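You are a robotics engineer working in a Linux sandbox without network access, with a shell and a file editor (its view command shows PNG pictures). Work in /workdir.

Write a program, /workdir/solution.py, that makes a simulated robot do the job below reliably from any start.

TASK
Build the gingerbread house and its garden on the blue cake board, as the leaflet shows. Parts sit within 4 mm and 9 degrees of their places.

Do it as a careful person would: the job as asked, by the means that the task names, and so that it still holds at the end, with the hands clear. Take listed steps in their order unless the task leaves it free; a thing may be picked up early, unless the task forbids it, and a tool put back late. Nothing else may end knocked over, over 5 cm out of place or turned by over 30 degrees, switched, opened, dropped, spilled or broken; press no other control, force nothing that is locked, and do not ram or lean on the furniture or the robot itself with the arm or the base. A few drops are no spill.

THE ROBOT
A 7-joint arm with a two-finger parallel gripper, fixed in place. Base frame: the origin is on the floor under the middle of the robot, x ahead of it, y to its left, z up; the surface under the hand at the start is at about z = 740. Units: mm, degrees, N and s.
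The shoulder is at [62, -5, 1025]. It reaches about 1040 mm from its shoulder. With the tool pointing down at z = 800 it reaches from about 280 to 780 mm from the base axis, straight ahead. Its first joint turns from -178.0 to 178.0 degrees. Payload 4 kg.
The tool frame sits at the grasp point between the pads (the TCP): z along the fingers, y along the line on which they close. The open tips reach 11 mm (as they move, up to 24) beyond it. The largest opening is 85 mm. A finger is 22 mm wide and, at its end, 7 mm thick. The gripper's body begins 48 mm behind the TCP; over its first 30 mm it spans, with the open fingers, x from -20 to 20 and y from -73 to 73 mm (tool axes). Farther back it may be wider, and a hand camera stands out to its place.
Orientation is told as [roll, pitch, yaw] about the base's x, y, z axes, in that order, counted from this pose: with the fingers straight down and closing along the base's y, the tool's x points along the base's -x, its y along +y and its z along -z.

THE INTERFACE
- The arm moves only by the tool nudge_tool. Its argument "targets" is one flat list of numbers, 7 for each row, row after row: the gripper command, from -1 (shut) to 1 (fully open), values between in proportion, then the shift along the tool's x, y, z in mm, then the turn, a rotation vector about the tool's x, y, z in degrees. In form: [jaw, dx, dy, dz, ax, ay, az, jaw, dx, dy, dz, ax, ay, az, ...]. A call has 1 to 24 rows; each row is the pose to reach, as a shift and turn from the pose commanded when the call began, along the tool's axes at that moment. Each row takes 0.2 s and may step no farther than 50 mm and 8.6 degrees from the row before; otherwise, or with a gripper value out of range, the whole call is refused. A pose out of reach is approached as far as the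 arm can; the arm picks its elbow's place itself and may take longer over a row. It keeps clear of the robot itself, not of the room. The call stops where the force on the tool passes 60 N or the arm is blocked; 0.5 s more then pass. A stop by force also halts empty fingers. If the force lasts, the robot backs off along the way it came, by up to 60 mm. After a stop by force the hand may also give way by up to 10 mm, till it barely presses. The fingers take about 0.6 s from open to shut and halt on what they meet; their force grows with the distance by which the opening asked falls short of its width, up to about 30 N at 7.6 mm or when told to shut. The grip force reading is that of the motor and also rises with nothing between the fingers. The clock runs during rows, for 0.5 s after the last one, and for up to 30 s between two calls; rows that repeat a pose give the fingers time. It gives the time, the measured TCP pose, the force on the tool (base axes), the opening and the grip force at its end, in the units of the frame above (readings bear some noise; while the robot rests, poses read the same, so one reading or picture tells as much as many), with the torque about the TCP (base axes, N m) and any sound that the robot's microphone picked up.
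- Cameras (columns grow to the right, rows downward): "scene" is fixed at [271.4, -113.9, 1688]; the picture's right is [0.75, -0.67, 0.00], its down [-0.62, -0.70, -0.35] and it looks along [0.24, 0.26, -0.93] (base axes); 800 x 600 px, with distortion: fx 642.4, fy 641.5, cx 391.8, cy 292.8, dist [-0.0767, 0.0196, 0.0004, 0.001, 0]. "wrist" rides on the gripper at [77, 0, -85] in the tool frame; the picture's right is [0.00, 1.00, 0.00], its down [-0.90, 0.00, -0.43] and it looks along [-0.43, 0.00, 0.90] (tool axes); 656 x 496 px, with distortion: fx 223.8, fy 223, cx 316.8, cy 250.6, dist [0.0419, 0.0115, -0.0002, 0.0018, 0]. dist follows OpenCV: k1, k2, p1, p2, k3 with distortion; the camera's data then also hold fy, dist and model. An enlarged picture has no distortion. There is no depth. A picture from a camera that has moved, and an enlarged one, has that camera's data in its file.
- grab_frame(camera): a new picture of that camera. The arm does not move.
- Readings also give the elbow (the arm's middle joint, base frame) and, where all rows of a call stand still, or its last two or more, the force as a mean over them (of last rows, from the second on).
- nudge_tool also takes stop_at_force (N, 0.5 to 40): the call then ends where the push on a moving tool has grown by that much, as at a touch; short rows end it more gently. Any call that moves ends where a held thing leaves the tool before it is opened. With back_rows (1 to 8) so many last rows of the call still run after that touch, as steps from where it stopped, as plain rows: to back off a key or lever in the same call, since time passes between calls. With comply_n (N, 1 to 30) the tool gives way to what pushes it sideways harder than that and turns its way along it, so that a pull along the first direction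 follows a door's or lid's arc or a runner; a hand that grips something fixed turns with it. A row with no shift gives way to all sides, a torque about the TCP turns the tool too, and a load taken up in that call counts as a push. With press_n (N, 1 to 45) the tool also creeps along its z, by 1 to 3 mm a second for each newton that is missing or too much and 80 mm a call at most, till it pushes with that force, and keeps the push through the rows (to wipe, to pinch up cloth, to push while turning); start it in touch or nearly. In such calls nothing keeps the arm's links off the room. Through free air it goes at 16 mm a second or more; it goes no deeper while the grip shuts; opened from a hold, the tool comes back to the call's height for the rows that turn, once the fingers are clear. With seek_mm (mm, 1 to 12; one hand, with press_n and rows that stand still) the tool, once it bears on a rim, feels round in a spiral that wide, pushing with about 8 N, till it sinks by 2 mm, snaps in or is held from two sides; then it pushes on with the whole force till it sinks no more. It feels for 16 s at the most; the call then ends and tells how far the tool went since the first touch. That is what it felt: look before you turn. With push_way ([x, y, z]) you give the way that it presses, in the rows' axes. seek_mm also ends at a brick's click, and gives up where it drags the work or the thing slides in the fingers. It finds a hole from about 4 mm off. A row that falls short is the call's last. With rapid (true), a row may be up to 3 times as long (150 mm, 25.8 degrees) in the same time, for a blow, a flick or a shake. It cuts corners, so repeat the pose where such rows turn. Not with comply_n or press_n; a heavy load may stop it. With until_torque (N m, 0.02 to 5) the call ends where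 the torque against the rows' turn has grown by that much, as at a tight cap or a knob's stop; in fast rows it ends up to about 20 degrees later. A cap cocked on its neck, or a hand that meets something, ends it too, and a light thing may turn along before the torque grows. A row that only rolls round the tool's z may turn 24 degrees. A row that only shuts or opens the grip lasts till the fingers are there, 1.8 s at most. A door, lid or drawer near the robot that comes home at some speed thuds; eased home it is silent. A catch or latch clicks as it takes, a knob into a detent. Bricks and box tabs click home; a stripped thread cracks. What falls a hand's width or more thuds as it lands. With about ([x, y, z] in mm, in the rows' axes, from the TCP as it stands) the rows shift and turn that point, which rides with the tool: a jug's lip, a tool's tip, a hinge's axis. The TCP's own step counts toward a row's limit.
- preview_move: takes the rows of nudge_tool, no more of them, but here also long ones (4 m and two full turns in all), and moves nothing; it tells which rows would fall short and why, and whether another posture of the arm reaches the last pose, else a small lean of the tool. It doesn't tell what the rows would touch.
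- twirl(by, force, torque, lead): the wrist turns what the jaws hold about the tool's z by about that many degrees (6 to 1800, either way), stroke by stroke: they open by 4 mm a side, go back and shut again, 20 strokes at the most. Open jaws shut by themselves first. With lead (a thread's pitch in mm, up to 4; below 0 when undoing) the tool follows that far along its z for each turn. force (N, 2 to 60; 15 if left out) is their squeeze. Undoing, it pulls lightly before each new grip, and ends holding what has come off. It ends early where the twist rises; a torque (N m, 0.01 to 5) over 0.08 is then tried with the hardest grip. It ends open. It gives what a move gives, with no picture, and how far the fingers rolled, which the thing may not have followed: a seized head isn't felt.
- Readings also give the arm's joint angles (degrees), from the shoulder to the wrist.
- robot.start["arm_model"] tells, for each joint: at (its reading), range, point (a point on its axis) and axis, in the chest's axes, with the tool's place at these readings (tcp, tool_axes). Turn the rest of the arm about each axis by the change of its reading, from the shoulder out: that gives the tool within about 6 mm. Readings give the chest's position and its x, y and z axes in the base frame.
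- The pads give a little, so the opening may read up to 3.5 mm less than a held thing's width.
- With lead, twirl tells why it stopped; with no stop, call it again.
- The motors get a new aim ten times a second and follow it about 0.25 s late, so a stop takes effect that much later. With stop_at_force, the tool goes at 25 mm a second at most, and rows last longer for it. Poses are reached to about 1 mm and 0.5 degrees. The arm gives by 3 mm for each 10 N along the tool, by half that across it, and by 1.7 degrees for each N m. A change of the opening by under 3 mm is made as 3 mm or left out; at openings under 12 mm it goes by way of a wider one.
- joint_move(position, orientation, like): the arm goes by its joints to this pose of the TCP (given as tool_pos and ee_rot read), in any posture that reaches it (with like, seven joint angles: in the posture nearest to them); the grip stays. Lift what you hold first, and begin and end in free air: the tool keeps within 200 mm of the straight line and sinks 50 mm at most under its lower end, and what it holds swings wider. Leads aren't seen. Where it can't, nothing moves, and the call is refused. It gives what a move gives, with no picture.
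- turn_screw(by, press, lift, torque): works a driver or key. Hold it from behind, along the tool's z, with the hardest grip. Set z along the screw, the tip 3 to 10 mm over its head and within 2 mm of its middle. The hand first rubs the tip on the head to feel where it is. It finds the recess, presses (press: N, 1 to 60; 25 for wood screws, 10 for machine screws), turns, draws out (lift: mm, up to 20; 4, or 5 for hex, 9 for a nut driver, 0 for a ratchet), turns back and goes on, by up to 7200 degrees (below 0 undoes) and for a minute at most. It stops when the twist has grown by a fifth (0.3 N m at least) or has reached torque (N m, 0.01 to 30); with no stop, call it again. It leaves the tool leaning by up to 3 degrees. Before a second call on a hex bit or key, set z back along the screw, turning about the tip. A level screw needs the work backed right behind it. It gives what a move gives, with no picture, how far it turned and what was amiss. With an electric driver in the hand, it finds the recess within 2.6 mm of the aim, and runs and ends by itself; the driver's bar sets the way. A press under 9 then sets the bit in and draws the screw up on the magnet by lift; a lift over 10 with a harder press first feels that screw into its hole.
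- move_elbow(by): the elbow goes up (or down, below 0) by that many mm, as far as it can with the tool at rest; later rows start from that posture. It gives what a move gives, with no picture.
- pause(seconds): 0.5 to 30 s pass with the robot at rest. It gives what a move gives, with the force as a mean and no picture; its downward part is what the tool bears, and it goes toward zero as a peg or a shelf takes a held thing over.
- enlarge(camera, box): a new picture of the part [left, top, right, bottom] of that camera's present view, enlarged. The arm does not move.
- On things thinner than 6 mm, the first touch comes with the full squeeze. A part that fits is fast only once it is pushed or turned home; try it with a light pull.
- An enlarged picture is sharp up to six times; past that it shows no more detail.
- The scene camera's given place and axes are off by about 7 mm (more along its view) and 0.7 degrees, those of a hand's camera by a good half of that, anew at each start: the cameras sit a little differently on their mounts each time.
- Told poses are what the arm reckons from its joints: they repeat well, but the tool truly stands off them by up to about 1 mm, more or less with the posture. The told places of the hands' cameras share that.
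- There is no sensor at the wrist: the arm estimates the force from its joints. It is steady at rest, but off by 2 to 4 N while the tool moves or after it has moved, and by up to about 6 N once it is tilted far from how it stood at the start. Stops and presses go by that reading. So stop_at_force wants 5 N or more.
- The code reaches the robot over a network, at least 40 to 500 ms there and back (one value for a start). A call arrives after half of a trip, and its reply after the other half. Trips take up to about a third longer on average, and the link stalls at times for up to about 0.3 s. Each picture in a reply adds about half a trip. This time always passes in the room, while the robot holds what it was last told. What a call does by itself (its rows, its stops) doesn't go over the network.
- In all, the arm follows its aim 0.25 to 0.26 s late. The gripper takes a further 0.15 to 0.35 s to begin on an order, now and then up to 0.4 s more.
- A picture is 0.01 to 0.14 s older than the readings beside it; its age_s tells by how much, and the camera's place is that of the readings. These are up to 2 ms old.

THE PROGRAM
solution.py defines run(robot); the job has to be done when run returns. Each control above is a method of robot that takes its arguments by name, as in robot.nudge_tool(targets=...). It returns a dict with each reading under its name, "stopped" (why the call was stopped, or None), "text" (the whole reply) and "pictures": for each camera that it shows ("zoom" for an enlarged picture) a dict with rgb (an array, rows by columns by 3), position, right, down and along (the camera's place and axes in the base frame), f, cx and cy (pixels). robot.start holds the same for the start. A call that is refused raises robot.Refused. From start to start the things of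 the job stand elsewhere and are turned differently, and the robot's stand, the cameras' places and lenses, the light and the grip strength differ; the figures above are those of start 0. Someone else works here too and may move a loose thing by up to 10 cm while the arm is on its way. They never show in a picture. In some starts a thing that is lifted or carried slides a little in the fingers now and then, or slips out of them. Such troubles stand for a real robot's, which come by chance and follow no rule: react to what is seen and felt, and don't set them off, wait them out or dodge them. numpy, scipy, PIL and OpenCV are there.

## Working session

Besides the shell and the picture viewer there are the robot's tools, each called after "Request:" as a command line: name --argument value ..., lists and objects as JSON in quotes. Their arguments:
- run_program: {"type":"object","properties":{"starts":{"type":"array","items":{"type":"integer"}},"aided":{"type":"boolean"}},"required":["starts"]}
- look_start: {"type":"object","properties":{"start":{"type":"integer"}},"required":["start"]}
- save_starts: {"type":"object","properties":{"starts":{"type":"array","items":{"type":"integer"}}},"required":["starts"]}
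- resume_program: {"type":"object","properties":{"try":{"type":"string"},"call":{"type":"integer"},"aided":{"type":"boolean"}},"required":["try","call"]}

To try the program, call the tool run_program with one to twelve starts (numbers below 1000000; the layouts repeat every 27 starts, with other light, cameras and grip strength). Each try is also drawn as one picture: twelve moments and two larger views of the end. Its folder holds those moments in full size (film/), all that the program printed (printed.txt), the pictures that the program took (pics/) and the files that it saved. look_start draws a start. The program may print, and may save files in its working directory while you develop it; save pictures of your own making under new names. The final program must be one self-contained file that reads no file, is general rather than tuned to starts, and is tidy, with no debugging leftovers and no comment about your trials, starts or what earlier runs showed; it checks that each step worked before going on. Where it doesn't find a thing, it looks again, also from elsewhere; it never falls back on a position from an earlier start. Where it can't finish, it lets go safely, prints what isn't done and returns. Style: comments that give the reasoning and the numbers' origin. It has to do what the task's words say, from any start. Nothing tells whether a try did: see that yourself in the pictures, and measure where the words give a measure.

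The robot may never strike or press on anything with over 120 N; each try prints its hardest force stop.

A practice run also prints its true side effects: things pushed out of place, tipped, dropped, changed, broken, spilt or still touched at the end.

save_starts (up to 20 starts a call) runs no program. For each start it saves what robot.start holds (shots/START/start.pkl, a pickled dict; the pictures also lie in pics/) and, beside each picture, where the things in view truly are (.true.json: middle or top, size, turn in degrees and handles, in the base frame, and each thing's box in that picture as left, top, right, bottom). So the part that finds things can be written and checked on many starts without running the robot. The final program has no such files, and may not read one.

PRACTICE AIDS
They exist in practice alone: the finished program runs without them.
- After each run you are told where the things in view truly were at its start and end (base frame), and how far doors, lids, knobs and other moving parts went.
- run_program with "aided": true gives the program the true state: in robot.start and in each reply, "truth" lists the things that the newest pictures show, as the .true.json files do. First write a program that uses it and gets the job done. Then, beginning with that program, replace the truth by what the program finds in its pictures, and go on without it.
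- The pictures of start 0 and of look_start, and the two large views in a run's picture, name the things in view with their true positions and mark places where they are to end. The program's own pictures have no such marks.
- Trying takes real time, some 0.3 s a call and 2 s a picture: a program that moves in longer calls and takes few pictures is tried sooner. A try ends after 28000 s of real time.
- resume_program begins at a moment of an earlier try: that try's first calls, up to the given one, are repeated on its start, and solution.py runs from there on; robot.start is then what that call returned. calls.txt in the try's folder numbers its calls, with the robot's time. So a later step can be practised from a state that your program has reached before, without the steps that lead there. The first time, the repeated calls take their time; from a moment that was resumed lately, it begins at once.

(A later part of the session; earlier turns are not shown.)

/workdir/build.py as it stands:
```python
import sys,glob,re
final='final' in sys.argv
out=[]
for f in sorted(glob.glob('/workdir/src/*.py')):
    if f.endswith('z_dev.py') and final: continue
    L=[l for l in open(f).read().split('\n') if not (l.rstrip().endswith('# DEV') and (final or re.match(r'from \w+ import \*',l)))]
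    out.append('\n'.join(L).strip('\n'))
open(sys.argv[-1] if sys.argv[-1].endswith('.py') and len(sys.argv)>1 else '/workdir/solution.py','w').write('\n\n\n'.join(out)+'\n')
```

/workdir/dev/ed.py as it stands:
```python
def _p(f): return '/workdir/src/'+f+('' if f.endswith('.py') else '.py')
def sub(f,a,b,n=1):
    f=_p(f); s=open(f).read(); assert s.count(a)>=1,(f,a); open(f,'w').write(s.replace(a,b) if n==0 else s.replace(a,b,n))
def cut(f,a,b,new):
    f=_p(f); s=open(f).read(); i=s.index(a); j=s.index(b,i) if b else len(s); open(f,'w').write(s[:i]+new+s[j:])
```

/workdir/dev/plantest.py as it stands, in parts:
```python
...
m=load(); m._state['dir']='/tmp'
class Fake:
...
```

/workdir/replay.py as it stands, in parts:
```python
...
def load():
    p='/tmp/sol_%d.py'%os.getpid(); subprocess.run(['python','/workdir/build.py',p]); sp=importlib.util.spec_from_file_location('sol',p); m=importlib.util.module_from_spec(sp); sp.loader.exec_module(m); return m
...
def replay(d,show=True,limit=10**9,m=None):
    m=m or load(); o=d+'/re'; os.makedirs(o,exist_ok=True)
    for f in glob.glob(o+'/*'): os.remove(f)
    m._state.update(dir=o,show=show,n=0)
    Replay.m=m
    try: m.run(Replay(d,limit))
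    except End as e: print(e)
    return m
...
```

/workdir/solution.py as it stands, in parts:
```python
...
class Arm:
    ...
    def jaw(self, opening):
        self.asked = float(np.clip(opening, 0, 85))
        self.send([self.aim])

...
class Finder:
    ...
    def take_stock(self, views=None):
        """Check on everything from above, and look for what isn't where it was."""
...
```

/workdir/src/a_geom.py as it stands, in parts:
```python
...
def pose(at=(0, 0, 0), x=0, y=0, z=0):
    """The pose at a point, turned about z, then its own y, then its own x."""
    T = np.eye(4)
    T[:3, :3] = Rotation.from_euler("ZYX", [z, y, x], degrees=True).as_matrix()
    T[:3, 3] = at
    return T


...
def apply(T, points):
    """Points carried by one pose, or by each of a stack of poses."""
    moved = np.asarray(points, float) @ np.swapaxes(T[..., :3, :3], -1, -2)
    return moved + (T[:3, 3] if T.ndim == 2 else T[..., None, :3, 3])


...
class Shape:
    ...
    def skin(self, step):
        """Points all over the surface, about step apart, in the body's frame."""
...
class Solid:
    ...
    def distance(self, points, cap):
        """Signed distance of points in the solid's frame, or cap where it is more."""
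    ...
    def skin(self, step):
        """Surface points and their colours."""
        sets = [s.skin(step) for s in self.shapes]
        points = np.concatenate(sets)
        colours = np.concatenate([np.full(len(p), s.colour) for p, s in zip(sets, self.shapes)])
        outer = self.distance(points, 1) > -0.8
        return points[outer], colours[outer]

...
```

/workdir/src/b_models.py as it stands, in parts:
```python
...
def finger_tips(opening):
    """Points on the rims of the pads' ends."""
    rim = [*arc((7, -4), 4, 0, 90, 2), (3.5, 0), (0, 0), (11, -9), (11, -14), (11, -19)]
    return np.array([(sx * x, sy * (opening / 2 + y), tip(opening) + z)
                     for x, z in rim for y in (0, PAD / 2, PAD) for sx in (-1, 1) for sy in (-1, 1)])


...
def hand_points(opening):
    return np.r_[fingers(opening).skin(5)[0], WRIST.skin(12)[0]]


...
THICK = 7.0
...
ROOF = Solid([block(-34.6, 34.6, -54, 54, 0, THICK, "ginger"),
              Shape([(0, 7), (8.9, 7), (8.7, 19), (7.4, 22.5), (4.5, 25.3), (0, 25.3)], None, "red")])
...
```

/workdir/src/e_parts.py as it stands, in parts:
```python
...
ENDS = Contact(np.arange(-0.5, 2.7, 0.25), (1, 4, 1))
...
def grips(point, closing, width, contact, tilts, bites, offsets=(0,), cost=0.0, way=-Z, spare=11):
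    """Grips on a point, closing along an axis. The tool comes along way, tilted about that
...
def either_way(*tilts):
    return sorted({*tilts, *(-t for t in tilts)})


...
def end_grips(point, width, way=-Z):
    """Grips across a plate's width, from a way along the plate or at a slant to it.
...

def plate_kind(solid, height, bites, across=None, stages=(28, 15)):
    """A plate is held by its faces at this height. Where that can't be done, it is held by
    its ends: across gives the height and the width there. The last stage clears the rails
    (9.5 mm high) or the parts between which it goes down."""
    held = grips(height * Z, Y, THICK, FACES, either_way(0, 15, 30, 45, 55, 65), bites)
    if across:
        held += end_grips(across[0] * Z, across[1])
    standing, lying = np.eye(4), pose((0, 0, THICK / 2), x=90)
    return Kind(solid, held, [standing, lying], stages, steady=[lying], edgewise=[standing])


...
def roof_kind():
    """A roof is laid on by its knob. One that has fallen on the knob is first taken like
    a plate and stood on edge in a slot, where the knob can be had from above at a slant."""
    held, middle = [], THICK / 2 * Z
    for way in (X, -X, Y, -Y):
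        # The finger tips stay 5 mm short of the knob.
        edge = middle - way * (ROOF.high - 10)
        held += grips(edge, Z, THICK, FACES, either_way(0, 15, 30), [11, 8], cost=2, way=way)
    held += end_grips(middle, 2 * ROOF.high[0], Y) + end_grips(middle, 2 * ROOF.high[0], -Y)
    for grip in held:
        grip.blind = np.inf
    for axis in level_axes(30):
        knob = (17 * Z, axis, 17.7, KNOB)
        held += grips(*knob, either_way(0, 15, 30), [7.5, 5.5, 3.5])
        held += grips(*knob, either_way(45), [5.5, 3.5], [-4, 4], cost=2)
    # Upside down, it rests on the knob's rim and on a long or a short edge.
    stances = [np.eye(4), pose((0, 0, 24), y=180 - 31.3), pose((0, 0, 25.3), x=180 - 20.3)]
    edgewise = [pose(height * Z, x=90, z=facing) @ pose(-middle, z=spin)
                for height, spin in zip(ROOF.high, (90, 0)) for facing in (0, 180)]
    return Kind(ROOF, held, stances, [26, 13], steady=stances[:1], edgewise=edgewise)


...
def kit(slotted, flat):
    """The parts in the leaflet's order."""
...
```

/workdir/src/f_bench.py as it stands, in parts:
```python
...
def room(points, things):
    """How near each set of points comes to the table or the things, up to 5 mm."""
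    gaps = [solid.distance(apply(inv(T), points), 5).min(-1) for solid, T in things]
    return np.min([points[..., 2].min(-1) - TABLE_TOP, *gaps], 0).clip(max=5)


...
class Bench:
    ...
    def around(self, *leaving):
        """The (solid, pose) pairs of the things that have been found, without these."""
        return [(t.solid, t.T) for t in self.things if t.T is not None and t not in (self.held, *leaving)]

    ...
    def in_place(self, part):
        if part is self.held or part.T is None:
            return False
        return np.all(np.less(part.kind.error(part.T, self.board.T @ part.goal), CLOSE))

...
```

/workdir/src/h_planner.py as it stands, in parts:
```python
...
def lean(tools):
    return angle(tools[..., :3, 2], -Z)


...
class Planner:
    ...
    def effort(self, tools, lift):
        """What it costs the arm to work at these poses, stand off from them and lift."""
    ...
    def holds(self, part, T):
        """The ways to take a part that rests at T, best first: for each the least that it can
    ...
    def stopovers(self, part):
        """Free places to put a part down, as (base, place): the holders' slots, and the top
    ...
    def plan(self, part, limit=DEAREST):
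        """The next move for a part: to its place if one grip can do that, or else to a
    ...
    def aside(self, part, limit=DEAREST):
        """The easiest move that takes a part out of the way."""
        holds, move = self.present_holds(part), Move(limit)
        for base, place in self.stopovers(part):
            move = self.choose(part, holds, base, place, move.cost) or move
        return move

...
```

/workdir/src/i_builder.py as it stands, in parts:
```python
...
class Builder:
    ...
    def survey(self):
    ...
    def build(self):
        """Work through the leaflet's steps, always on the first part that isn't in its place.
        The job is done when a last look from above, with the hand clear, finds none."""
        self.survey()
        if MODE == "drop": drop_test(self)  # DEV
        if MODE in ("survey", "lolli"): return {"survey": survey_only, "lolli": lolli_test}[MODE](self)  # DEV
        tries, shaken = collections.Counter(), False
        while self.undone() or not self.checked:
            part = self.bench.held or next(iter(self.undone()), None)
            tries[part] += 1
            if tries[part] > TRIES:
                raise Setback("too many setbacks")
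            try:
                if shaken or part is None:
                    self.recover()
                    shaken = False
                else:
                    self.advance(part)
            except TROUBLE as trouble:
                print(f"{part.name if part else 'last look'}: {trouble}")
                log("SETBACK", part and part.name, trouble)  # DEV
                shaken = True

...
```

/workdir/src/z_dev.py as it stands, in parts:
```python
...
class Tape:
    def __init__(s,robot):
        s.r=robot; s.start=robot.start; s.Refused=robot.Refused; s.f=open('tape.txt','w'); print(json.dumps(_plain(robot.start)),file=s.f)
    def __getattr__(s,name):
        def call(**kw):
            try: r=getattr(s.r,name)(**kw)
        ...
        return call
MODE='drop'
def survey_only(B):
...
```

```bash
cd /workdir && cat > dev/dbg2.py <<'E'
import sys; sys.path.insert(0,'/workdir/dev')
from plantest import *
def ls(name,start):
    B=m.Builder(Fake(start)); b=B.bench
    st=pickle.load(open(f'/workdir/dev/state{name}.pkl','rb')); by={t.name:t for t in b.things}
    for t in b.things: t.T,t.base=st[t.name][0],by.get(st[t.name][1])
    return B
if __name__=='__main__':
  B=ls('1018u',1018%27); b=B.bench; P=B.planner; p=b.parts[5]; T=p.T
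  print('pen',m.room(m.apply(T,p.solid.skin(3)[0]),b.around(p)))
  H=P.holds(p,T); print(len(H))
  for least,g,full in H[:30]:
    tool=T@g.T
    print('%.1f %.1f w%.0f lean %.0f'%(least,full(),g.width,m.lean(tool)),np.round(g.T[:3,2],2),np.round(g.T[:3,3],1))
  print('all')
  for g in p.kind.grips:
    tool=T@g.T
    if m.lean(tool)<67:
        op=m.apply(tool,m.finger_tips(g.wide))
        print('w%.0f lean %.0f'%(g.width,m.lean(tool)),np.round(g.T[:3,2],2),np.round(g.T[:3,3],1),'others %.1f own %.1f shut %.1f eff %.1f'%(m.room(op,b.around(p)),m.room(op,[(p.solid,T)]),p.solid.distance(m.apply(g.T,m.finger_tips(round(g.width))),1).min(),P.effort(tool[None],30)[0]))
  S=P.stopovers(p); print(len(S),[(s[0].name,np.round(s[1][:3,3])) for s in S])
E
python dev/dbg2.py
```

```text
pen -1.3
0
all
w69 lean 57 [0.   0.82 0.57] [  0.   -6.4 -10.7] others -2.0 own 5.0 shut -0.2 eff inf
w69 lean 57 [0.   0.82 0.57] [  0.  -15.6   2.4] others -4.5 own -4.3 shut -0.2 eff inf
w69 lean 57 [0.   0.82 0.57] [  0.   -7.2 -11.3] others -1.3 own 5.0 shut -0.2 eff inf
w69 lean 57 [0.   0.82 0.57] [  0.  -16.4   1.8] others -4.5 own -3.8 shut -0.2 eff inf
w69 lean 47 [0.   0.71 0.71] [  0.   -3.8 -11.6] others -1.3 own 5.0 shut -0.2 eff inf
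w69 lean 47 [0.   0.71 0.71] [  0.  -15.1  -0.3] others -4.5 own -2.2 shut -0.2 eff inf
w69 lean 47 [0.   0.71 0.71] [  0.   -4.5 -12.3] others -0.7 own 5.0 shut -0.2 eff inf
w69 lean 47 [0.   0.71 0.71] [  0.  -15.8  -1. ] others -4.5 own -1.5 shut -0.2 eff inf
w69 lean 38 [0.   0.57 0.82] [  0.   -1.1 -12.1] others -0.7 own 5.0 shut -0.2 eff inf
w69 lean 38 [0.   0.57 0.82] [  0.  -14.2  -2.9] others -4.5 own 0.3 shut -0.2 eff inf
w69 lean 38 [0.   0.57 0.82] [  0.   -1.7 -12.9] others 0.0 own 5.0 shut -0.2 eff inf
w69 lean 38 [0.   0.57 0.82] [  0.  -14.8  -3.7] others -4.5 own 1.1 shut -0.2 eff inf
w69 lean 38 [0.   0.57 0.82] [  0.  -14.2  -2.9] others -4.5 own 0.3 shut -0.2 eff inf
w69 lean 38 [0.   0.57 0.82] [  0.   -1.1 -12.1] others -0.7 own 5.0 shut -0.2 eff inf
w69 lean 38 [0.   0.57 0.82] [  0.  -14.8  -3.7] others -4.5 own 1.1 shut -0.2 eff inf
w69 lean 38 [0.   0.57 0.82] [  0.   -1.7 -12.9] others 0.0 own 5.0 shut -0.2 eff inf
w69 lean 47 [0.   0.71 0.71] [  0.  -15.1  -0.3] others -4.5 own -2.2 shut -0.2 eff inf
w69 lean 47 [0.   0.71 0.71] [  0.   -3.8 -11.6] others -1.3 own 5.0 shut -0.2 eff inf
w69 lean 47 [0.   0.71 0.71] [  0.  -15.8  -1. ] others -4.5 own -1.5 shut -0.2 eff inf
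w69 lean 47 [0.   0.71 0.71] [  0.   -4.5 -12.3] others -0.7 own 5.0 shut -0.2 eff inf
w69 lean 57 [0.   0.82 0.57] [  0.  -15.6   2.4] others -4.5 own -4.3 shut -0.2 eff inf
w69 lean 57 [0.   0.82 0.57] [  0.   -6.4 -10.7] others -2.0 own 5.0 shut -0.2 eff inf
w69 lean 57 [0.   0.82 0.57] [  0.  -16.4   1.8] others -4.5 own -3.8 shut -0.2 eff inf
w69 lean 57 [0.   0.82 0.57] [  0.   -7.2 -11.3] others -1.3 own 5.0 shut -0.2 eff inf
w69 lean 16 [0. 0. 1.] [  0.   -0.  -11.1] others 0.7 own 5.0 shut -0.2 eff inf
w69 lean 16 [0. 0. 1.] [  0.   -0.  -11.1] others 0.7 own 5.0 shut -0.2 eff 0.1
w69 lean 67 [-0.   -0.91  0.41] [ 0.   8.6 -0.3] others -4.5 own -0.7 shut -0.2 eff inf
w69 lean 67 [-0.   -0.91  0.41] [ 0.  10.4 -1.1] others -4.5 own 0.1 shut -0.2 eff inf
w69 lean 67 [ 0.   -0.91  0.41] [ 0.   8.6 -0.3] others -4.5 own -0.7 shut -0.2 eff inf
w69 lean 67 [ 0.   -0.91  0.41] [ 0.  10.4 -1.1] others -4.5 own 0.1 shut -0.2 eff inf
w69 lean 38 [-0.   -0.57  0.82] [ 0.  14.2 -2.9] others -4.5 own 0.4 shut -0.2 eff inf
w69 lean 38 [-0.   -0.57  0.82] [  0.    1.1 -12.1] others -0.7 own 5.0 shut -0.2 eff inf
w69 lean 38 [-0.   -0.57  0.82] [ 0.  14.8 -3.7] others -4.5 own 1.2 shut -0.2 eff inf
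w69 lean 38 [-0.   -0.57  0.82] [  0.    1.7 -12.9] others 0.0 own 5.0 shut -0.2 eff inf
w69 lean 47 [-0.   -0.71  0.71] [ 0.  15.1 -0.3] others -4.5 own -2.1 shut -0.2 eff inf
w69 lean 47 [-0.   -0.71  0.71] [  0.    3.8 -11.6] others -1.3 own 5.0 shut -0.2 eff inf
w69 lean 47 [-0.   -0.71  0.71] [ 0.  15.8 -1. ] others -4.5 own -1.4 shut -0.2 eff inf
w69 lean 47 [-0.   -0.71  0.71] [  0.    4.5 -12.3] others -0.7 own 5.0 shut -0.2 eff inf
w69 lean 56 [-0.   -0.82  0.57] [ 0.  15.6  2.4] others -4.5 own -4.2 shut -0.2 eff inf
w69 lean 56 [-0.   -0.82  0.57] [  0.    6.4 -10.7] others -2.0 own 5.0 shut -0.2 eff inf
w69 lean 56 [-0.   -0.82  0.57] [ 0.  16.4  1.8] others -4.5 own -3.7 shut -0.2 eff inf
w69 lean 56 [-0.   -0.82  0.57] [  0.    7.2 -11.3] others -1.3 own 5.0 shut -0.2 eff inf
w69 lean 56 [ 0.   -0.82  0.57] [  0.    6.4 -10.7] others -2.0 own 5.0 shut -0.2 eff inf
w69 lean 56 [ 0.   -0.82  0.57] [ 0.  15.6  2.4] others -4.5 own -4.2 shut -0.2 eff inf
w69 lean 56 [ 0.   -0.82  0.57] [  0.    7.2 -11.3] others -1.3 own 5.0 shut -0.2 eff inf
w69 lean 56 [ 0.   -0.82  0.57] [ 0.  16.4  1.8] others -4.5 own -3.7 shut -0.2 eff inf
w69 lean 47 [ 0.   -0.71  0.71] [  0.    3.8 -11.6] others -1.3 own 5.0 shut -0.2 eff 3.7
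w69 lean 47 [ 0.   -0.71  0.71] [ 0.  15.1 -0.3] others -4.5 own -2.1 shut -0.2 eff 3.7
w69 lean 47 [ 0.   -0.71  0.71] [  0.    4.5 -12.3] others -0.7 own 5.0 shut -0.2 eff 3.7
w69 lean 47 [ 0.   -0.71  0.71] [ 0.  15.8 -1. ] others -4.5 own -1.4 shut -0.2 eff 3.7
w69 lean 38 [ 0.   -0.57  0.82] [  0.    1.1 -12.1] others -0.7 own 5.0 shut -0.2 eff 2.3
w69 lean 38 [ 0.   -0.57  0.82] [ 0.  14.2 -2.9] others -4.5 own 0.4 shut -0.2 eff 2.3
w69 lean 38 [ 0.   -0.57  0.82] [  0.    1.7 -12.9] others 0.0 own 5.0 shut -0.2 eff 2.3
w69 lean 38 [ 0.   -0.57  0.82] [ 0.  14.8 -3.7] others -4.5 own 1.2 shut -0.2 eff 2.3
w69 lean 16 [-0. -0.  1.] [  0.    0.  -11.1] others 0.7 own 5.0 shut -0.2 eff inf
w69 lean 16 [ 0. -0.  1.] [  0.    0.  -11.1] others 0.7 own 5.0 shut -0.2 eff 0.1
24 [('slotted holder', array([-138.,    0.,   35.])), ('slotted holder', array([-132.,   -0.,   35.])), ('slotted holder', array([-138.,    0.,   54.])), ('slotted holder', array([-132.,   -0.,   54.])), ('slotted holder', array([-94.,   0.,  35.])), ('slotted holder', array([-86.,  -0.,  35.])), ('slotted holder', array([-94.,   0.,  54.])), ('slotted holder', array([-86.,  -0.,  54.])), ('slotted holder', array([86.,  0., 35.])), ('slotted holder', array([94., -0., 35.])), ('slotted holder', array([86.,  0., 54.])), ('slotted holder', array([94., -0., 54.])), ('slotted holder', array([132.,   0.,  35.])), ('slotted holder', array([138.,  -0.,  35.])), ('slotted holder', array([132.,   0.,  54.])), ('slotted holder', array([138.,  -0.,  54.])), ('flat holder', array([10.,  0.,  0.])), ('flat holder', array([10.,  0.,  0.])), ('flat holder', array([10.,  0.,  0.])), ('flat holder', array([10.,  0.,  0.])), ('flat holder', array([10.,  0.,  0.])), ('flat holder', array([10.,  0.,  0.])), ('flat holder',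 array([10.,  0.,  0.])), ('flat holder', array([10.,  0.,  0.]))]
```

```bash
cd /workdir && python - <<'E'
import sys; sys.path.insert(0,'/workdir/dev')
from ed import *
sub('e_parts.py','''def plate_kind(solid, height''','''def askew_grips(point, width):
    """Grips from the -z side across a plate that lies with one end raised. The pads stay level
    and meet two opposite edges; the rounded corner of one (4 mm in radius) takes the low edge."""
    held = []
    for skew in either_way(10, 20, 30):
        closing, _, down = pose(y=skew)[:3, :3].T
        cos, sin = np.abs(closing[::2])
        edge, across = point + down * (width * sin - THICK * cos) / 2, width * cos + THICK * sin
        held += grips(edge, closing, across, ENDS, either_way(25, 35, 45, 55), [4, 3], [-7, 7], cost=4, way=down)
    return held


def plate_kind(solid, height''')
sub('e_parts.py','''    held += end_grips(middle, 2 * ROOF.high[0], Y) + end_grips(middle, 2 * ROOF.high[0], -Y)
''','''    width = 2 * ROOF.high[0]
    held += end_grips(middle, width, Y) + end_grips(middle, width, -Y) + askew_grips(middle, width)
''')
E
cat > dev/dbg3.py <<'E'
import sys; sys.path.insert(0,'/workdir/dev')
from dbg2 import *
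B=ls('1018u',1018%27); b=B.bench; P=B.planner; p=b.parts[5]
for _ in range(4):
    if b.in_place(p): break
    t0=time.time(); mv=P.plan(p); tag=''
    if not mv: mv=P.aside(p); tag='a'
    if not mv: print('FAIL'); break
    print(tag,mv.cost,mv.grip.width,mv.base.name,m.lean(p.T@mv.grip.T),m.lean(mv.base.T@mv.place@mv.grip.T),time.time()-t0); p.T=mv.base.T@mv.place
E
python dev/dbg3.py; (python dev/rooftest.py 0 1 2 3 4 5 7 & python dev/rooftest.py 8 9 10 12 13 14 15; wait)
```

```text
FAIL
  0 0:FAIL  1:21/w7>6/w18  1:17/w7>6/w18  1:17/w7>6/w18  2:32/w67>14/w7>8/w18  44s
  8 0:22/w69>8/w18  1:19/w7>5/w18  1:19/w7>5/w18  1:21/w7>5/w18  2:20/w69>8/w18  48s
  1 0:25/w67>7/w18  1:22/w7>6/w18  1:18/w7>6/w18  1:21/w7>6/w18  2:23/w69>7/w18  41s
  9 0:a9/w69>16/w7>9/w18  1:25/w67>9/w18  1:a12/w69>16/w7>9/w18  1:26/w67>9/w18  2:22/w69>9/w18  82s
  2 0:22/w69>7/w18  1:a12/w67>14/w7>7/w18  1:18/w7>6/w18  1:21/w7>6/w18  2:18/w69>7/w18  65s
 10 0:28/w69>10/w18  1:26/w67>10/w18  1:16/w7>5/w18  1:17/w7>5/w18  2:24/w69>10/w18  71s
  3 0:25/w69>8/w18  1:17/w7>5/w18  1:16/w7>5/w18  1:23/w63>8/w18  2:21/w69>8/w18  56s
 12 0:a10/w69>15/w7>7/w18  1:18/w7>5/w18  1:18/w7>5/w18  1:FAIL  2:a8/w69>15/w7>7/w18  53s
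  4 0:a8/w69>16/w7>9/w18  1:19/w7>4/w18  1:a16/w67>15/w7>9/w18  1:18/w7>4/w18  2:a7/w69>15/w7>9/w18  104s
 13 0:a10/w69>14/w7>7/w18  1:18/w7>6/w18  1:21/w7>6/w18  1:25/w67>8/w18  2:22/w69>8/w18  64s
  5 0:a10/w69>18/w7>5/w18  1:a12/w63>14/w7>7/w18  1:18/w7>5/w18  1:18/w7>5/w18  2:a8/w69>18/w7>5/w18  71s
 14 0:a9/w69>15/w7>8/w18  1:16/w7>5/w18  1:a12/w63>15/w7>8/w18  1:16/w7>5/w18  2:23/w69>8/w18  65s
  7 0:25/w69>7/w18  1:24/w63>7/w18  1:a17/w67>13/w7>7/w18  1:16/w7>5/w18  2:a10/w69>13/w7>7/w18  61s
 15 0:27/w69>9/w18  1:a16/w69>16/w7>9/w18  1:16/w7>5/w18  1:31/w63>9/w18  2:a6/w69>16/w7>9/w18  68s
```

```bash
cd /workdir && cat > dev/dbg4.py <<'E'
import sys; sys.path.insert(0,'/workdir/dev')
from dbg2 import *
B=ls('1018u',1018%27); b=B.bench; P=B.planner; p=b.parts[5]; T=p.T
H=P.holds(p,T); print(len(H))
for least,g,full in H[:12]:
    tool=T@g.T
    hand=m.apply(tool,m.hand_points(g.wide))
    print('%.1f %.1f w%.0f lean %.0f'%(least,full(),g.width,m.lean(tool)),np.round(g.T[:3,2],2),np.round(g.T[:3,3],1),[ (t.name,round(float(m.room(hand,[(t.solid,t.T)])),1)) for t in b.things if m.room(hand,[(t.solid,t.T)])<5])
for g in p.kind.grips:
    tool=T@g.T
    if m.lean(tool)<50 and g.cost>=4 and 60<g.width<69.1 and abs(tool[2,1])<.12:
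        op=m.apply(tool,m.finger_tips(g.wide)); e=P.effort(tool[None],30)[0]
        if e<99 and m.room(op,b.around(p))>-1: print('w%.0f lean %.0f'%(g.width,m.lean(tool)),np.round(g.T[:3,2],2),np.round(g.T[:3,3],1),'others %.1f own %.1f shut %.1f eff %.1f'%(m.room(op,b.around(p)),m.room(op,[(p.solid,T)]),p.solid.distance(m.apply(g.T,m.finger_tips(round(g.width))),1).min(),e))
E
python dev/dbg4.py
```

```text
0
```

```bash
cd /workdir && python - <<'E'
import sys; sys.path.insert(0,'/workdir/dev')
from ed import *
cut('e_parts.py','def askew_grips(point, width):','def plate_kind(solid, height','''def askew_grips(middle, width):
    """Grips from the -z side across a plate that lies with one end raised, at its middle or beside
    it. The pads meet two opposite edges; the rounded corner of one (4 mm in radius) takes the low edge."""
    held = []
    for skew, beside in itertools.product(either_way(0, 7, 14, 21, 28), either_way(0, 18)):
        closing, _, down = pose(y=skew)[:3, :3].T
        cos, sin = np.abs(closing[::2])
        edge = (middle + beside * Y + down * (width * sin - THICK * cos) / 2, closing, width * cos + THICK * sin)
        held += grips(*edge, ENDS, either_way(0, 35, 50), [4, 3], [-7, 7], 4 + abs(beside) / 6, down)
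    return held


''')
E
python dev/dbg3.py; python dev/dbg4.py
```

```text
 33.06640263870128 69.2 slotted holder 37.73051543919894 55.00000000000002 2.102952718734741
 13.701382930222477 7.0 slotted holder 0.0 0.0 9.812541007995605
 6.965187197260409 17.7 board 52.23875609296496 39.20612226861724 0.5033996105194092
42
5.3 inf w70 lean 9 [-0.12  0.    0.99] [ 1.5  7.  -9. ] [('board', 4.2), ('flat holder', 3.8)]
5.3 inf w70 lean 9 [-0.12  0.    0.99] [ 1.5 -7.  -9. ] [('board', 4.2), ('flat holder', 3.7)]
5.5 inf w70 lean 9 [-0.12  0.    0.99] [ 1.4  7.  -8. ] [('board', 3.2), ('flat holder', 2.8)]
5.5 inf w70 lean 9 [-0.12  0.    0.99] [ 1.4 -7.  -8. ] [('board', 3.2), ('flat holder', 2.7)]
6.0 inf w69 lean 16 [0. 0. 1.] [  0.    7.  -13.4] [('flat holder', 2.6)]
6.0 inf w69 lean 16 [0. 0. 1.] [  0.   -7.  -13.4] [('flat holder', 2.6)]
6.3 inf w69 lean 16 [0. 0. 1.] [  0.    7.  -12.4] [('flat holder', 2.0)]
6.3 inf w69 lean 16 [0. 0. 1.] [  0.   -7.  -12.4] [('flat holder', 2.0)]
8.1 inf w70 lean 36 [-0.1  -0.57  0.81] [ 1.6  1.3 -9.8] [('board', 2.6), ('flat holder', 2.6), ('yellow lollipop', 1.2)]
8.1 inf w70 lean 36 [-0.1  -0.57  0.81] [  1.7   1.9 -10.6] [('board', 3.2), ('flat holder', 3.0), ('yellow lollipop', 0.8)]
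8.2 inf w70 lean 9 [-0.12  0.    0.99] [ 1.5 25.  -9. ] [('board', 4.3), ('flat holder', 3.9)]
8.3 inf w70 lean 9 [-0.12  0.    0.99] [ 1.5 11.  -9. ] [('board', 4.2), ('flat holder', 3.8)]
w69 lean 2 [-0.24 -0.    0.97] [  1.8 -25.   -3.8] others 2.6 own 5.0 shut 0.0 eff 4.8
w69 lean 2 [-0.24 -0.    0.97] [  2.1 -25.   -4.8] others 3.6 own 5.0 shut 0.4 eff 4.8
w69 lean 35 [-0.2  -0.57  0.79] [  2.2 -16.6  -5.5] others 2.5 own 5.0 shut 0.0 eff 2.1
w69 lean 35 [-0.2  -0.57  0.79] [  2.4 -16.   -6.3] others 2.9 own 5.0 shut 0.2 eff 2.1
w69 lean 2 [-0.24  0.    0.97] [  1.8 -25.   -3.8] others 2.6 own 5.0 shut 0.0 eff 0.0
w69 lean 2 [-0.24  0.    0.97] [  2.1 -25.   -4.8] others 3.6 own 5.0 shut 0.4 eff 0.0
```

```bash
cd /workdir && sed -i "s/^MODE='drop'/MODE='full'/" src/z_dev.py && python build.py && cat runs/062_start1025/printed.txt | head; grep -E "plan |search|SETBACK" runs/062_start1025/log.txt | cut -c1-160 | head -30; sed -n 176,196p runs/063_start1018/calls.txt | cut -c1-150
```

```text
{'t': 318.7, 'tool_pos': [570.7, 31.9, 784.9], 'ee_rot': [0.2, 0.1, 150.2], 'opening': 17.6, 'grasp_force': 2.8, 'force': [0.7, 0.1, -0.6]} None
17.6 2.6
176 388.6 s enlarge
177 390.9 s nudge_tool
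178 391.0 s enlarge
179 393.5 s nudge_tool
180 393.6 s enlarge
181 402.2 s nudge_tool
182 402.4 s enlarge
183 404.8 s nudge_tool
184 404.9 s enlarge
185 411.1 s nudge_tool
186 411.2 s enlarge
187 413.5 s nudge_tool
188 413.6 s enlarge
189 416.1 s nudge_tool
190 416.2 s enlarge
191 424.8 s nudge_tool
192 424.9 s enlarge
193 427.3 s nudge_tool
194 427.4 s enlarge
195 433.6 s nudge_tool
196 433.7 s enlargegrep: runs/062_start1025/log.txt: No such file or directory
```

Request:
resume_program --try "063_start1018" --call 180 --aided true

```text
start 1018: the program crashed; ended at 394 s after 0 calls; force stops 0; side effects: none; picture: runs/064_start1018/film.png
truly, at the start (base frame, mm): blue cake board middle [461.0, 259.0, 754.0], turned 97.0 degrees; gingerbread window gable middle [619.0, 498.0, 803.0], turned -90.0 degrees; gingerbread door gable middle [664.0, 498.0, 803.0], turned -90.0 degrees; gingerbread side piece middle [394.0, 498.0, 781.0], turned -90.0 degrees; gingerbread side piece middle [439.0, 498.0, 781.0], turned -90.0 degrees; gingerbread roof piece middle [478.0, 32.0, 762.0], turned 0.0 degrees; gingerbread roof piece middle [570.0, 32.0, 762.0], turned 0.0 degrees; gingerbread chimney middle [648.0, 32.0, 768.0], turned -90.0 degrees; forked tree half middle [529.0, 498.0, 783.0], turned -90.0 degrees; pointed tree half middle [574.0, 498.0, 793.0], turned -90.0 degrees; gingerbread figure middle [484.0, 498.0, 783.0], turned -90.0 degrees; red lollipop middle [647.0, -16.0, 784.0], turned -90.0 degrees; yellow lollipop middle [650.0, 77.0, 784.0], turned -90.0 degrees; gingerbread fence middle [373.0, 32.0, 766.0], turned -90.0 degrees; gingerbread fence middle [415.0, 32.0, 766.0], turned -90.0 degrees; flat holder middle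 [513.0, 32.0, 752.0], turned -90.0 degrees
truly, at the end (base frame, mm): blue cake board middle [461.0, 259.0, 754.0], turned 97.0 degrees; gingerbread window gable middle [371.0, 247.0, 807.0], turned -83.0 degrees; gingerbread door gable middle [448.0, 257.0, 807.0], turned -83.0 degrees; gingerbread side piece middle [415.0, 209.0, 785.0], turned -173.0 degrees; gingerbread side piece middle [404.0, 296.0, 785.0], turned -173.0 degrees; gingerbread roof piece middle [414.0, 215.0, 847.0], turned 97.0 degrees; gingerbread roof piece middle [493.0, 117.0, 753.0], turned 81.0 degrees; gingerbread chimney middle [648.0, 32.0, 768.0], turned -90.0 degrees; forked tree half middle [529.0, 498.0, 783.0], turned -90.0 degrees; pointed tree half middle [574.0, 498.0, 793.0], turned -90.0 degrees; gingerbread figure middle [484.0, 498.0, 783.0], turned -90.0 degrees; red lollipop middle [647.0, -16.0, 784.0], turned -90.0 degrees; yellow lollipop middle [650.0, 77.0, 784.0], turned -90.0 degrees; gingerbread fence middle [373.0, 32.0, 766.0], turned -90.0 degrees; gingerbread fence middle [415.0, 32.0, 766.0], turned -90.0 degrees
Traceback (most recent call last):
  File "solution.py", line 2470, in run
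    builder = Builder(robot)
  File "solution.py", line 2233, in __init__
    self.arm = Arm(robot)
               ~~~^^^^^^^
  File "solution.py", line 976, in __init__
    self.lens = robot.start["pictures"]["wrist"]
                ~~~~~~~~~~~~~~~~~~~~~~~^^^^^^^^^
KeyError: 'wrist'
```

```bash
cd /workdir && cat build.py && cat > dev/mkresume.py <<'E'
import sys,time; sys.path.insert(0,'/workdir')
from replay import *
m=replay(sys.argv[1],show=False,limit=int(sys.argv[2]))
B=m._state['builder']; b=B.bench
st={t.name:(None if t.T is None else t.T.tolist(),t.base and t.base.name) for t in b.things}
st['mount']=b.arm.mount.tolist(); st['cast']=b.arm.cast.tolist()
json.dump(st,open(sys.argv[3],'w'))
print([(t.name,t.base and t.base.name) for t in b.parts])
E
cat >> src/z_dev.py <<'E'
def resume_state(B):
    st=json.loads(STATE); b=B.bench; by={t.name:t for t in b.things}
    for t in b.things: t.T,t.base=None if st[t.name][0] is None else np.array(st[t.name][0]),by.get(st[t.name][1])
    for p in b.parts: p.last=p.holder.T@p.rest
    b.arm.mount,b.arm.cast=np.array(st['mount']),np.array(st['cast'])
    b.arm.jaw(60); B.finder.take_stock()
    undone=B.undone; B.undone=lambda:[p for p in undone() if p in b.parts[:UPTO]]
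UPTO=6
STATE=''
E
python - <<'E'
import sys; sys.path.insert(0,'/workdir/dev')
from ed import *
sub('z_dev.py',"s.r=robot; s.start=robot.start;","s.r=robot; s.start=robot.start\n        if 'wrist' not in s.start.get('pictures',{}): s.start={**robot.start,**robot.grab_frame(camera='wrist')}\n        s.x=0;")
sub('i_builder.py',"        self.survey()\n","        if STATE: self.survey = lambda: resume_state(self)  # DEV\n        self.survey()\n")
E
cat > dev/setstate.sh <<'E'
#!/bin/bash
# after build.py: put a state into solution.py
python - "$1" <<'P'
import sys
s=open('/workdir/solution.py').read().replace("STATE=''","STATE=%r"%open(sys.argv[1]).read())
open('/workdir/solution.py','w').write(s)
P
E
chmod +x dev/setstate.sh; git -C /workdir status 2>/dev/null | head -1; cp src/e_parts.py /tmp/e_new.py
grep -n "" runs/063_start1025/calls.txt | sed -n '120,150p' | cut -c1-60 | tr '\n' ';'
```

```text
import sys,glob,re
final='final' in sys.argv
out=[]
for f in sorted(glob.glob('/workdir/src/*.py')):
    if f.endswith('z_dev.py') and final: continue
    L=[l for l in open(f).read().split('\n') if not (l.rstrip().endswith('# DEV') and (final or re.match(r'from \w+ import \*',l)))]
    out.append('\n'.join(L).strip('\n'))
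open(sys.argv[-1] if sys.argv[-1].endswith('.py') and len(sys.argv)>1 else '/workdir/solution.py','w').write('\n\n\n'.join(out)+'\n')
120:120 324.8 s nudge_tool;121:121 325.2 s enlarge;122:122 328.8 s nudge_tool;123:123 330.4 s nudge_tool;124:124 331.8 s nudge_tool;125:125 333.5 s nudge_tool;126:126 337.8 s nudge_tool;127:127 338.2 s enlarge;128:128 341.6 s nudge_tool;129:129 342.2 s enlarge;130:130 345.5 s nudge_tool;131:131 347.0 s nudge_tool;132:132 349.4 s nudge_tool;133:133 349.9 s enlarge;134:134 354.0 s nudge_tool;135:135 354.5 s enlarge;136:136 363.0 s nudge_tool;137:137 363.4 s enlarge;138:138 367.1 s nudge_tool;139:139 368.6 s nudge_tool;140:140 370.3 s nudge_tool;141:141 371.9 s nudge_tool;142:142 376.2 s nudge_tool;143:143 377.8 s nudge_tool;144:144 379.3 s nudge_tool;145:145 379.8 s enlarge;146:146 381.9 s nudge_tool;147:147 383.4 s nudge_tool;148:148 385.8 s nudge_tool;149:149 389.0 s nudge_tool;150:150 389.5 s enlarge;
```

```bash
cd /workdir && (python dev/mkresume.py runs/063_start1018 172 /workdir/dev/r1018.json & python dev/mkresume.py runs/063_start1025 137 /workdir/dev/r1025.json; wait) 2>&1 | cut -c1-600; python build.py && dev/setstate.sh dev/r1018.json && grep -c "STATE='{" solution.py
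```

```text
left roof: the arm fell short of its aim: no reason given
diverged at call 108: nudge_tool vs enlarge
[('window gable', 'board'), ('door gable', 'board'), ('left side piece', 'board'), ('right side piece', 'board'), ('left roof', None), ('right roof', 'flat holder'), ('chimney', 'flat holder'), ('forked tree half', 'slotted holder'), ('pointed tree half', 'slotted holder'), ('red lollipop', 'flat holder'), ('yellow lollipop', 'flat holder'), ('figure', 'slotted holder'), ('left fence', 'flat holder'), ('right fence', 'flat holder')]
left roof: the arm fell short of its aim: no reason given
diverged at call 106: nudge_tool vs enlarge
[('window gable', 'board'), ('door gable', 'board'), ('left side piece', 'board'), ('right side piece', 'board'), ('left roof', None), ('right roof', 'flat holder'), ('chimney', 'flat holder'), ('forked tree half', 'slotted holder'), ('pointed tree half', 'slotted holder'), ('red lollipop', 'flat holder'), ('yellow lollipop', 'flat holder'), ('figure', 'slotted holder'), ('left fence', 'flat holder'), ('right fence', 'flat holder')]
1
```

```bash
cd /workdir && python - <<'E'
import sys; sys.path.insert(0,'/workdir')
from replay import *
m=load(); parts=m.kit(None,None)
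for f in ('dev/r1018.json','dev/r1025.json'):
    st=json.load(open(f)); st['left roof']=[(np.array(st['board'][0])@parts[4].goal).tolist(),'board']; st['right roof']=[None,None]; json.dump(st,open(f,'w'))
E
python build.py && dev/setstate.sh dev/r1018.json
```

```text
(no output)
```

Request:
resume_program --try "063_start1018" --call 180 --aided true

```text
start 1018: the program ran to its end; ended at 766 s after 180 calls; force stops 0; side effects: none; picture: runs/065_start1018/film.png
truly, at the start (base frame, mm): blue cake board middle [461.0, 259.0, 754.0], turned 97.0 degrees; gingerbread window gable middle [619.0, 498.0, 803.0], turned -90.0 degrees; gingerbread door gable middle [664.0, 498.0, 803.0], turned -90.0 degrees; gingerbread side piece middle [394.0, 498.0, 781.0], turned -90.0 degrees; gingerbread side piece middle [439.0, 498.0, 781.0], turned -90.0 degrees; gingerbread roof piece middle [478.0, 32.0, 762.0], turned 0.0 degrees; gingerbread roof piece middle [570.0, 32.0, 762.0], turned 0.0 degrees; gingerbread chimney middle [648.0, 32.0, 768.0], turned -90.0 degrees; forked tree half middle [529.0, 498.0, 783.0], turned -90.0 degrees; pointed tree half middle [574.0, 498.0, 793.0], turned -90.0 degrees; gingerbread figure middle [484.0, 498.0, 783.0], turned -90.0 degrees; red lollipop middle [647.0, -16.0, 784.0], turned -90.0 degrees; yellow lollipop middle [650.0, 77.0, 784.0], turned -90.0 degrees; gingerbread fence middle [373.0, 32.0, 766.0], turned -90.0 degrees; gingerbread fence middle [415.0, 32.0, 766.0], turned -90.0 degrees; flat holder middle [513.0, 32.0, 752.0], turned -90.0 degrees
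truly, at the end (base frame, mm): blue cake board middle [461.0, 259.0, 754.0], turned 97.0 degrees; gingerbread window gable middle [371.0, 247.0, 807.0], turned -83.0 degrees; gingerbread door gable middle [448.0, 257.0, 807.0], turned -83.0 degrees; gingerbread side piece middle [415.0, 209.0, 785.0], turned -173.0 degrees; gingerbread side piece middle [404.0, 296.0, 785.0], turned -173.0 degrees; gingerbread roof piece middle [414.0, 215.0, 847.0], turned 97.0 degrees; gingerbread roof piece middle [405.0, 289.0, 847.0], turned 97.0 degrees; gingerbread chimney middle [648.0, 32.0, 768.0], turned -90.0 degrees; forked tree half middle [529.0, 498.0, 783.0], turned -90.0 degrees; pointed tree half middle [574.0, 498.0, 793.0], turned -90.0 degrees; gingerbread figure middle [484.0, 498.0, 783.0], turned -90.0 degrees; red lollipop middle [646.0, -16.0, 784.0], turned -91.0 degrees; yellow lollipop middle [650.0, 76.0, 784.0], turned -91.0 degrees; gingerbread fence middle [373.0, 32.0, 766.0], turned -90.0 degrees; gingerbread fence middle [415.0, 32.0, 766.0], turned -90.0 degrees; flat holder middle [513.0, 32.0, 752.0], turned -90.0 degrees
right roof: the fingers didn't close on it
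right roof: it doesn't sit in the fingers as it did
right roof: it doesn't sit in the fingers as it did
All parts are in their places.
```

```bash
cd /workdir && grep -v -E "confirm|   arm|candidate| board q" runs/065_start1018/log.txt | cut -c1-200 | head -90
```

```text
[403/2] slotted holder q0.69/0.37 s0.47 n822 at [529.2 498.3 750. ] ypr [ 0.1 -0.   0. ]
[403/2] flat holder q0.61/0.49 s0.38 n729 at [512.4  31.6 750.1] ypr [-0.3  0.   0. ]
[403/9] search right roof q0.99/0.96 s0.87 n546 at [491.6 113.4 766. ] ypr [  81.2  -17.9 -179.2] true-est [-0.4  1.   0.9] tilt 164/162 yaw 81.0/81
[417/10] study right roof q1.00/0.98 s0.83 n376 at [491.5 114.2 764.8] ypr [ 81.2 -15.7 179.8] true-est [-0.3  1.  -0.5] tilt 164/164 yaw 81.0/81
[417/11] plan right roof 38.16 slotted holder w 69.54 tilts 35.76 55.00
[427/15] take true-est [-0.   2.3 -0.3] tilt 164/164 yaw 81.0/81
[431/15] pinch 69.54 -0.50 70.40 0.10
[434/15] pinch 69.54 -0.25 70.40 0.10
[436/15] pinch 69.54 0.00 69.50 0.70
[439/15] pinch 69.54 0.25 69.50 0.10
[441/15] pinch 69.54 0.50 69.50 0.20
[443/15] pinch 69.54 0.75 69.50 1.60
[446/15] pinch 69.54 1.00 69.50 2.60
[454/16] hold q0.95/0.40 s0.77 n140 [-0.44 -0.12  0.29  0.27 -0.02  0.84] true-est [0.6 3.2 0.4] tilt 90/90 yaw 90.0/90
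[456/16] hold q0.80/0.40 s0.61 n141 [-0.48 -0.02  0.16  0.52 -0.16  0.72] true-est [-0.2  2.8  0.2] tilt 90/90 yaw 90.0/91
[456/16] off by 1.01 0.66
[459/16] seated 0.86 0.20
[462/16] MOVED gingerbread roof piece [403.0, 498.0, 804.0] 90.00 90 pic 9
[465/17] study right roof q0.79/0.52 s0.62 n251 at [390.  497.7 802.7] ypr [90.1 -0.  89.6] true-est [0.3 1.3 0.4] tilt 90/90 yaw 90.0/90
[465/17] left 1.58 0.42 TRUE [-74.6   0.2  -0.2] tilt 38
[470/19] study right roof q0.71/0.49 s0.50 n292 at [389.7 498.4 804.2] ypr [89.5 -0.2 89.8] true-est [-0.3 -0.2  0.6] tilt 90/90 yaw 90.0/90
[470/29] plan right roof 13.79 slotted holder w 7.00 tilts 0.23 0.00
[489/29] take true-est [0.4 0.9 0.4] tilt 90/90 yaw 90.0/90
[493/29] pinch 7.00 0.75 6.00 0.90
[495/29] pinch 7.00 0.85 6.00 0.10
[498/29] pinch 7.00 0.95 6.00 0.00
[499/29] SETBACK right roof the fingers didn't close on it
[510/30] slotted holder q0.69/0.36 s0.47 n832 at [529.2 498.2 750. ] ypr [ 0.1 -0.  -0. ]
[510/30] flat holder q0.56/0.42 s0.37 n723 at [512.5  31.3 750. ] ypr [-0.4  0.   0. ]
[520/34] study right roof q0.90/0.79 s0.67 n285 at [389.9 497.2 803.4] ypr [89.8 -0.  89.9] true-est [0.8 0.6 0.5] tilt 90/90 yaw 90.0/90
[520/43] plan right roof 13.96 slotted holder w 7.00 tilts 0.11 0.00
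[538/44] take true-est [-1.2  0.6  0.8] tilt 90/90 yaw 90.0/90
[542/44] pinch 7.00 0.75 6.00 0.00
[545/44] pinch 7.00 0.85 6.50 0.10
[547/44] pinch 7.00 0.95 6.00 2.30
[555/44] hold q0.69/0.53 s0.29 n92 [ 0.25 -0.16  0.19 -0.13  0.29 -0.19] true-est [-0.9  1.2  0.9] tilt 90/90 yaw -90.0/-90
[555/44] slid q0.84/0.30 s0.43 n93 [-2.97  0.03  5.3   0.09  0.19 -0.22] true-est [-4.2  6.3  1. ] tilt 90/90 yaw -90.0/-90
[558/44] hold q0.79/0.20 s0.40 n87 [-3.15  0.03  5.46  0.11  0.19 -0.2 ] true-est [-4.2  6.2  0.1] tilt 90/90 yaw -90.0/-90
[558/44] off by 0.65 0.31
[560/44] seated 0.45 0.31
[563/44] MOVED gingerbread roof piece [429.0, 502.0, 804.0] -90.00 90 pic 22
[567/46] study right roof q0.95/0.91 s0.55 n220 at [441.5 502.4 803.7] ypr [-90.2   0.5  89.6] true-est [ 0.4  0.2 -0.2] tilt 90/90 yaw -90.0/-90
[567/46] left 4.54 0.76 TRUE [-74.6   0.2  -0.2] tilt 38
[572/47] study right roof q0.96/0.71 s0.82 n252 at [441.7 501.5 803.9] ypr [-90.1   0.1  90.1] true-est [-0.5  0.1  0.1] tilt 90/90 yaw -90.0/-90
[572/48] plan right roof 7.07 board w 17.70 tilts 52.27 39.21
[576/48] take true-est [-0.8  1.8  0.1] tilt 90/90 yaw -90.0/-90
[581/48] pinch 17.70 0.90 17.70 1.80
[583/48] pinch 17.70 1.10 17.70 2.60
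[596/48] hold q0.52/0.31 s0.30 n113 [ 0.26  0.03  0.37 -0.36 -0.07  0.26] true-est [-2.   1.   0.1] tilt 38/37 yaw 97.0/97
[596/48] SETBACK right roof it doesn't sit in the fingers as it did
[611/50] slotted holder q0.68/0.35 s0.47 n831 at [529.2 498.1 750. ] ypr [ 0. -0.  0.]
[611/50] flat holder q0.45/0.19 s0.25 n396 at [512.7  37.7 749.9] ypr [-3.8  0.   0. ]
[620/53] hold q0.58/0.24 s0.44 n133 [ 0.28  0.05  0.28 -0.24  0.05  0.1 ] true-est [-1.5  1.3 -0.4] tilt 90/90 yaw -90.0/-90
[623/54] hold q0.59/0.23 s0.43 n130 [ 0.26  0.1   0.35 -0.25  0.04  0.07] true-est [-1.3  1.4 -0.5] tilt 90/90 yaw -90.0/-90
[623/54] off by 0.62 0.37
[626/54] seated 0.67 0.37
[629/54] MOVED gingerbread roof piece [429.0, 499.0, 804.0] -90.00 90 pic 33
[632/56] study right roof q0.69/0.30 s0.47 n279 at [440.9 499.2 803.5] ypr [-90.4  -0.2  90.1] true-est [ 0.3  0.5 -0.8] tilt 90/90 yaw -90.0/-90
[645/61] study right roof q0.83/0.63 s0.64 n553 at [441.1 499.3 803.5] ypr [-90.   -0.1  90.1] true-est [ 0.3  0.5 -0.6] tilt 90/90 yaw -90.0/-90
[645/61] left 2.08 0.11 TRUE [-74.6   0.2  -0.2] tilt 38
[652/62] study right roof q0.95/0.83 s0.73 n250 at [441.3 499.5 803.2] ypr [-89.9   0.1  90. ] true-est [ 0.5  0.8 -0.4] tilt 90/90 yaw -90.0/-90
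[652/63] plan right roof 7.46 board w 17.70 tilts 52.23 39.21
[658/63] take true-est [-0.6  1.6 -0.3] tilt 90/90 yaw -90.0/-90
[663/63] pinch 17.70 0.90 18.00 3.00
[671/63] hold q0.51/0.27 s0.30 n106 [ 0.31  0.18 -0.22 -0.47  0.04  0.24] true-est [-1.4  0.6  0.7] tilt 38/38 yaw 97.0/98
[671/64] SETBACK right roof it doesn't sit in the fingers as it did
[686/65] slotted holder q0.68/0.38 s0.46 n822 at [529.2 498.1 750. ] ypr [ 0.1 -0.   0. ]
[686/65] flat holder q0.48/0.27 s0.26 n362 at [512.6  38.3 749.9] ypr [-4.1  0.   0. ]
[695/68] hold q0.57/0.24 s0.42 n132 [ 0.29  0.22 -0.27 -0.36  0.23 -0.01] true-est [-1.   1.2 -0.7] tilt 90/90 yaw -90.0/-90
[698/69] hold q0.56/0.23 s0.43 n128 [ 0.26  0.2  -0.21 -0.38  0.24 -0.04] true-est [-1.1  1.4 -1.1] tilt 89/90 yaw -90.0/-90
[698/69] off by 0.91 0.13
[700/69] seated 0.30 0.18
[707/70] study right roof q0.69/0.31 s0.46 n267 at [441.  499.1 803.4] ypr [-90.1  -0.1  90.1] true-est [ 0.2  0.6 -0.7] tilt 90/90 yaw -89.0/-90
[707/70] left 2.14 0.22 TRUE [-74.6   0.2  -0.2] tilt 38
[713/72] study right roof q0.84/0.54 s0.61 n270 at [441.2 499.2 803.8] ypr [-89.7  -0.1  90. ] true-est [ 0.1  0.2 -0.5] tilt 90/90 yaw -89.0/-90
[713/77] plan right roof 9.08 board w 17.70 tilts 52.32 39.21
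[722/77] take true-est [-0.1  0.9 -0.3] tilt 90/90 yaw -89.0/-90
[726/77] pinch 17.70 0.90 17.70 1.70
[729/77] pinch 17.70 1.10 17.70 2.70
[738/77] hold q0.48/0.19 s0.26 n108 [-0.11  0.02  0.24 -0.3  -0.13  0.18] true-est [-1.8 -0.1 -0.4] tilt 38/38 yaw 97.0/97
[741/78] hold q0.47/0.26 s0.21 n96 [ 0.3   0.12  0.35  1.12 -0.93 -0.19] true-est [-1.6  0.4  0.1] tilt 38/38 yaw 97.0/96
[741/79] off by 1.01 0.23
[744/79] seated 0.58 0.23
[747/79] MOVED gingerbread roof piece [405.0, 289.0, 847.0] 97.00 38 pic 53
[752/81] study right roof q0.78/0.70 s0.58 n250 at [406.2 281.4 836.4] ypr [97.4 37.5  0.5] true-est [-0.3  0.3  0.4] tilt 38/38 yaw 97.0/97
[752/81] left 0.87 0.60 TRUE [-0.2 -0.1 -0.2] tilt 38
[766/82] slotted holder q0.68/0.35 s0.47 n837 at [529.1 498.4 750. ] ypr [ 0. -0.  0.]
[766/84] flat holder q0.44/0.26 s0.24 n530 at [512.5  36.8 750.1] ypr [-3. -0.  0.]
```

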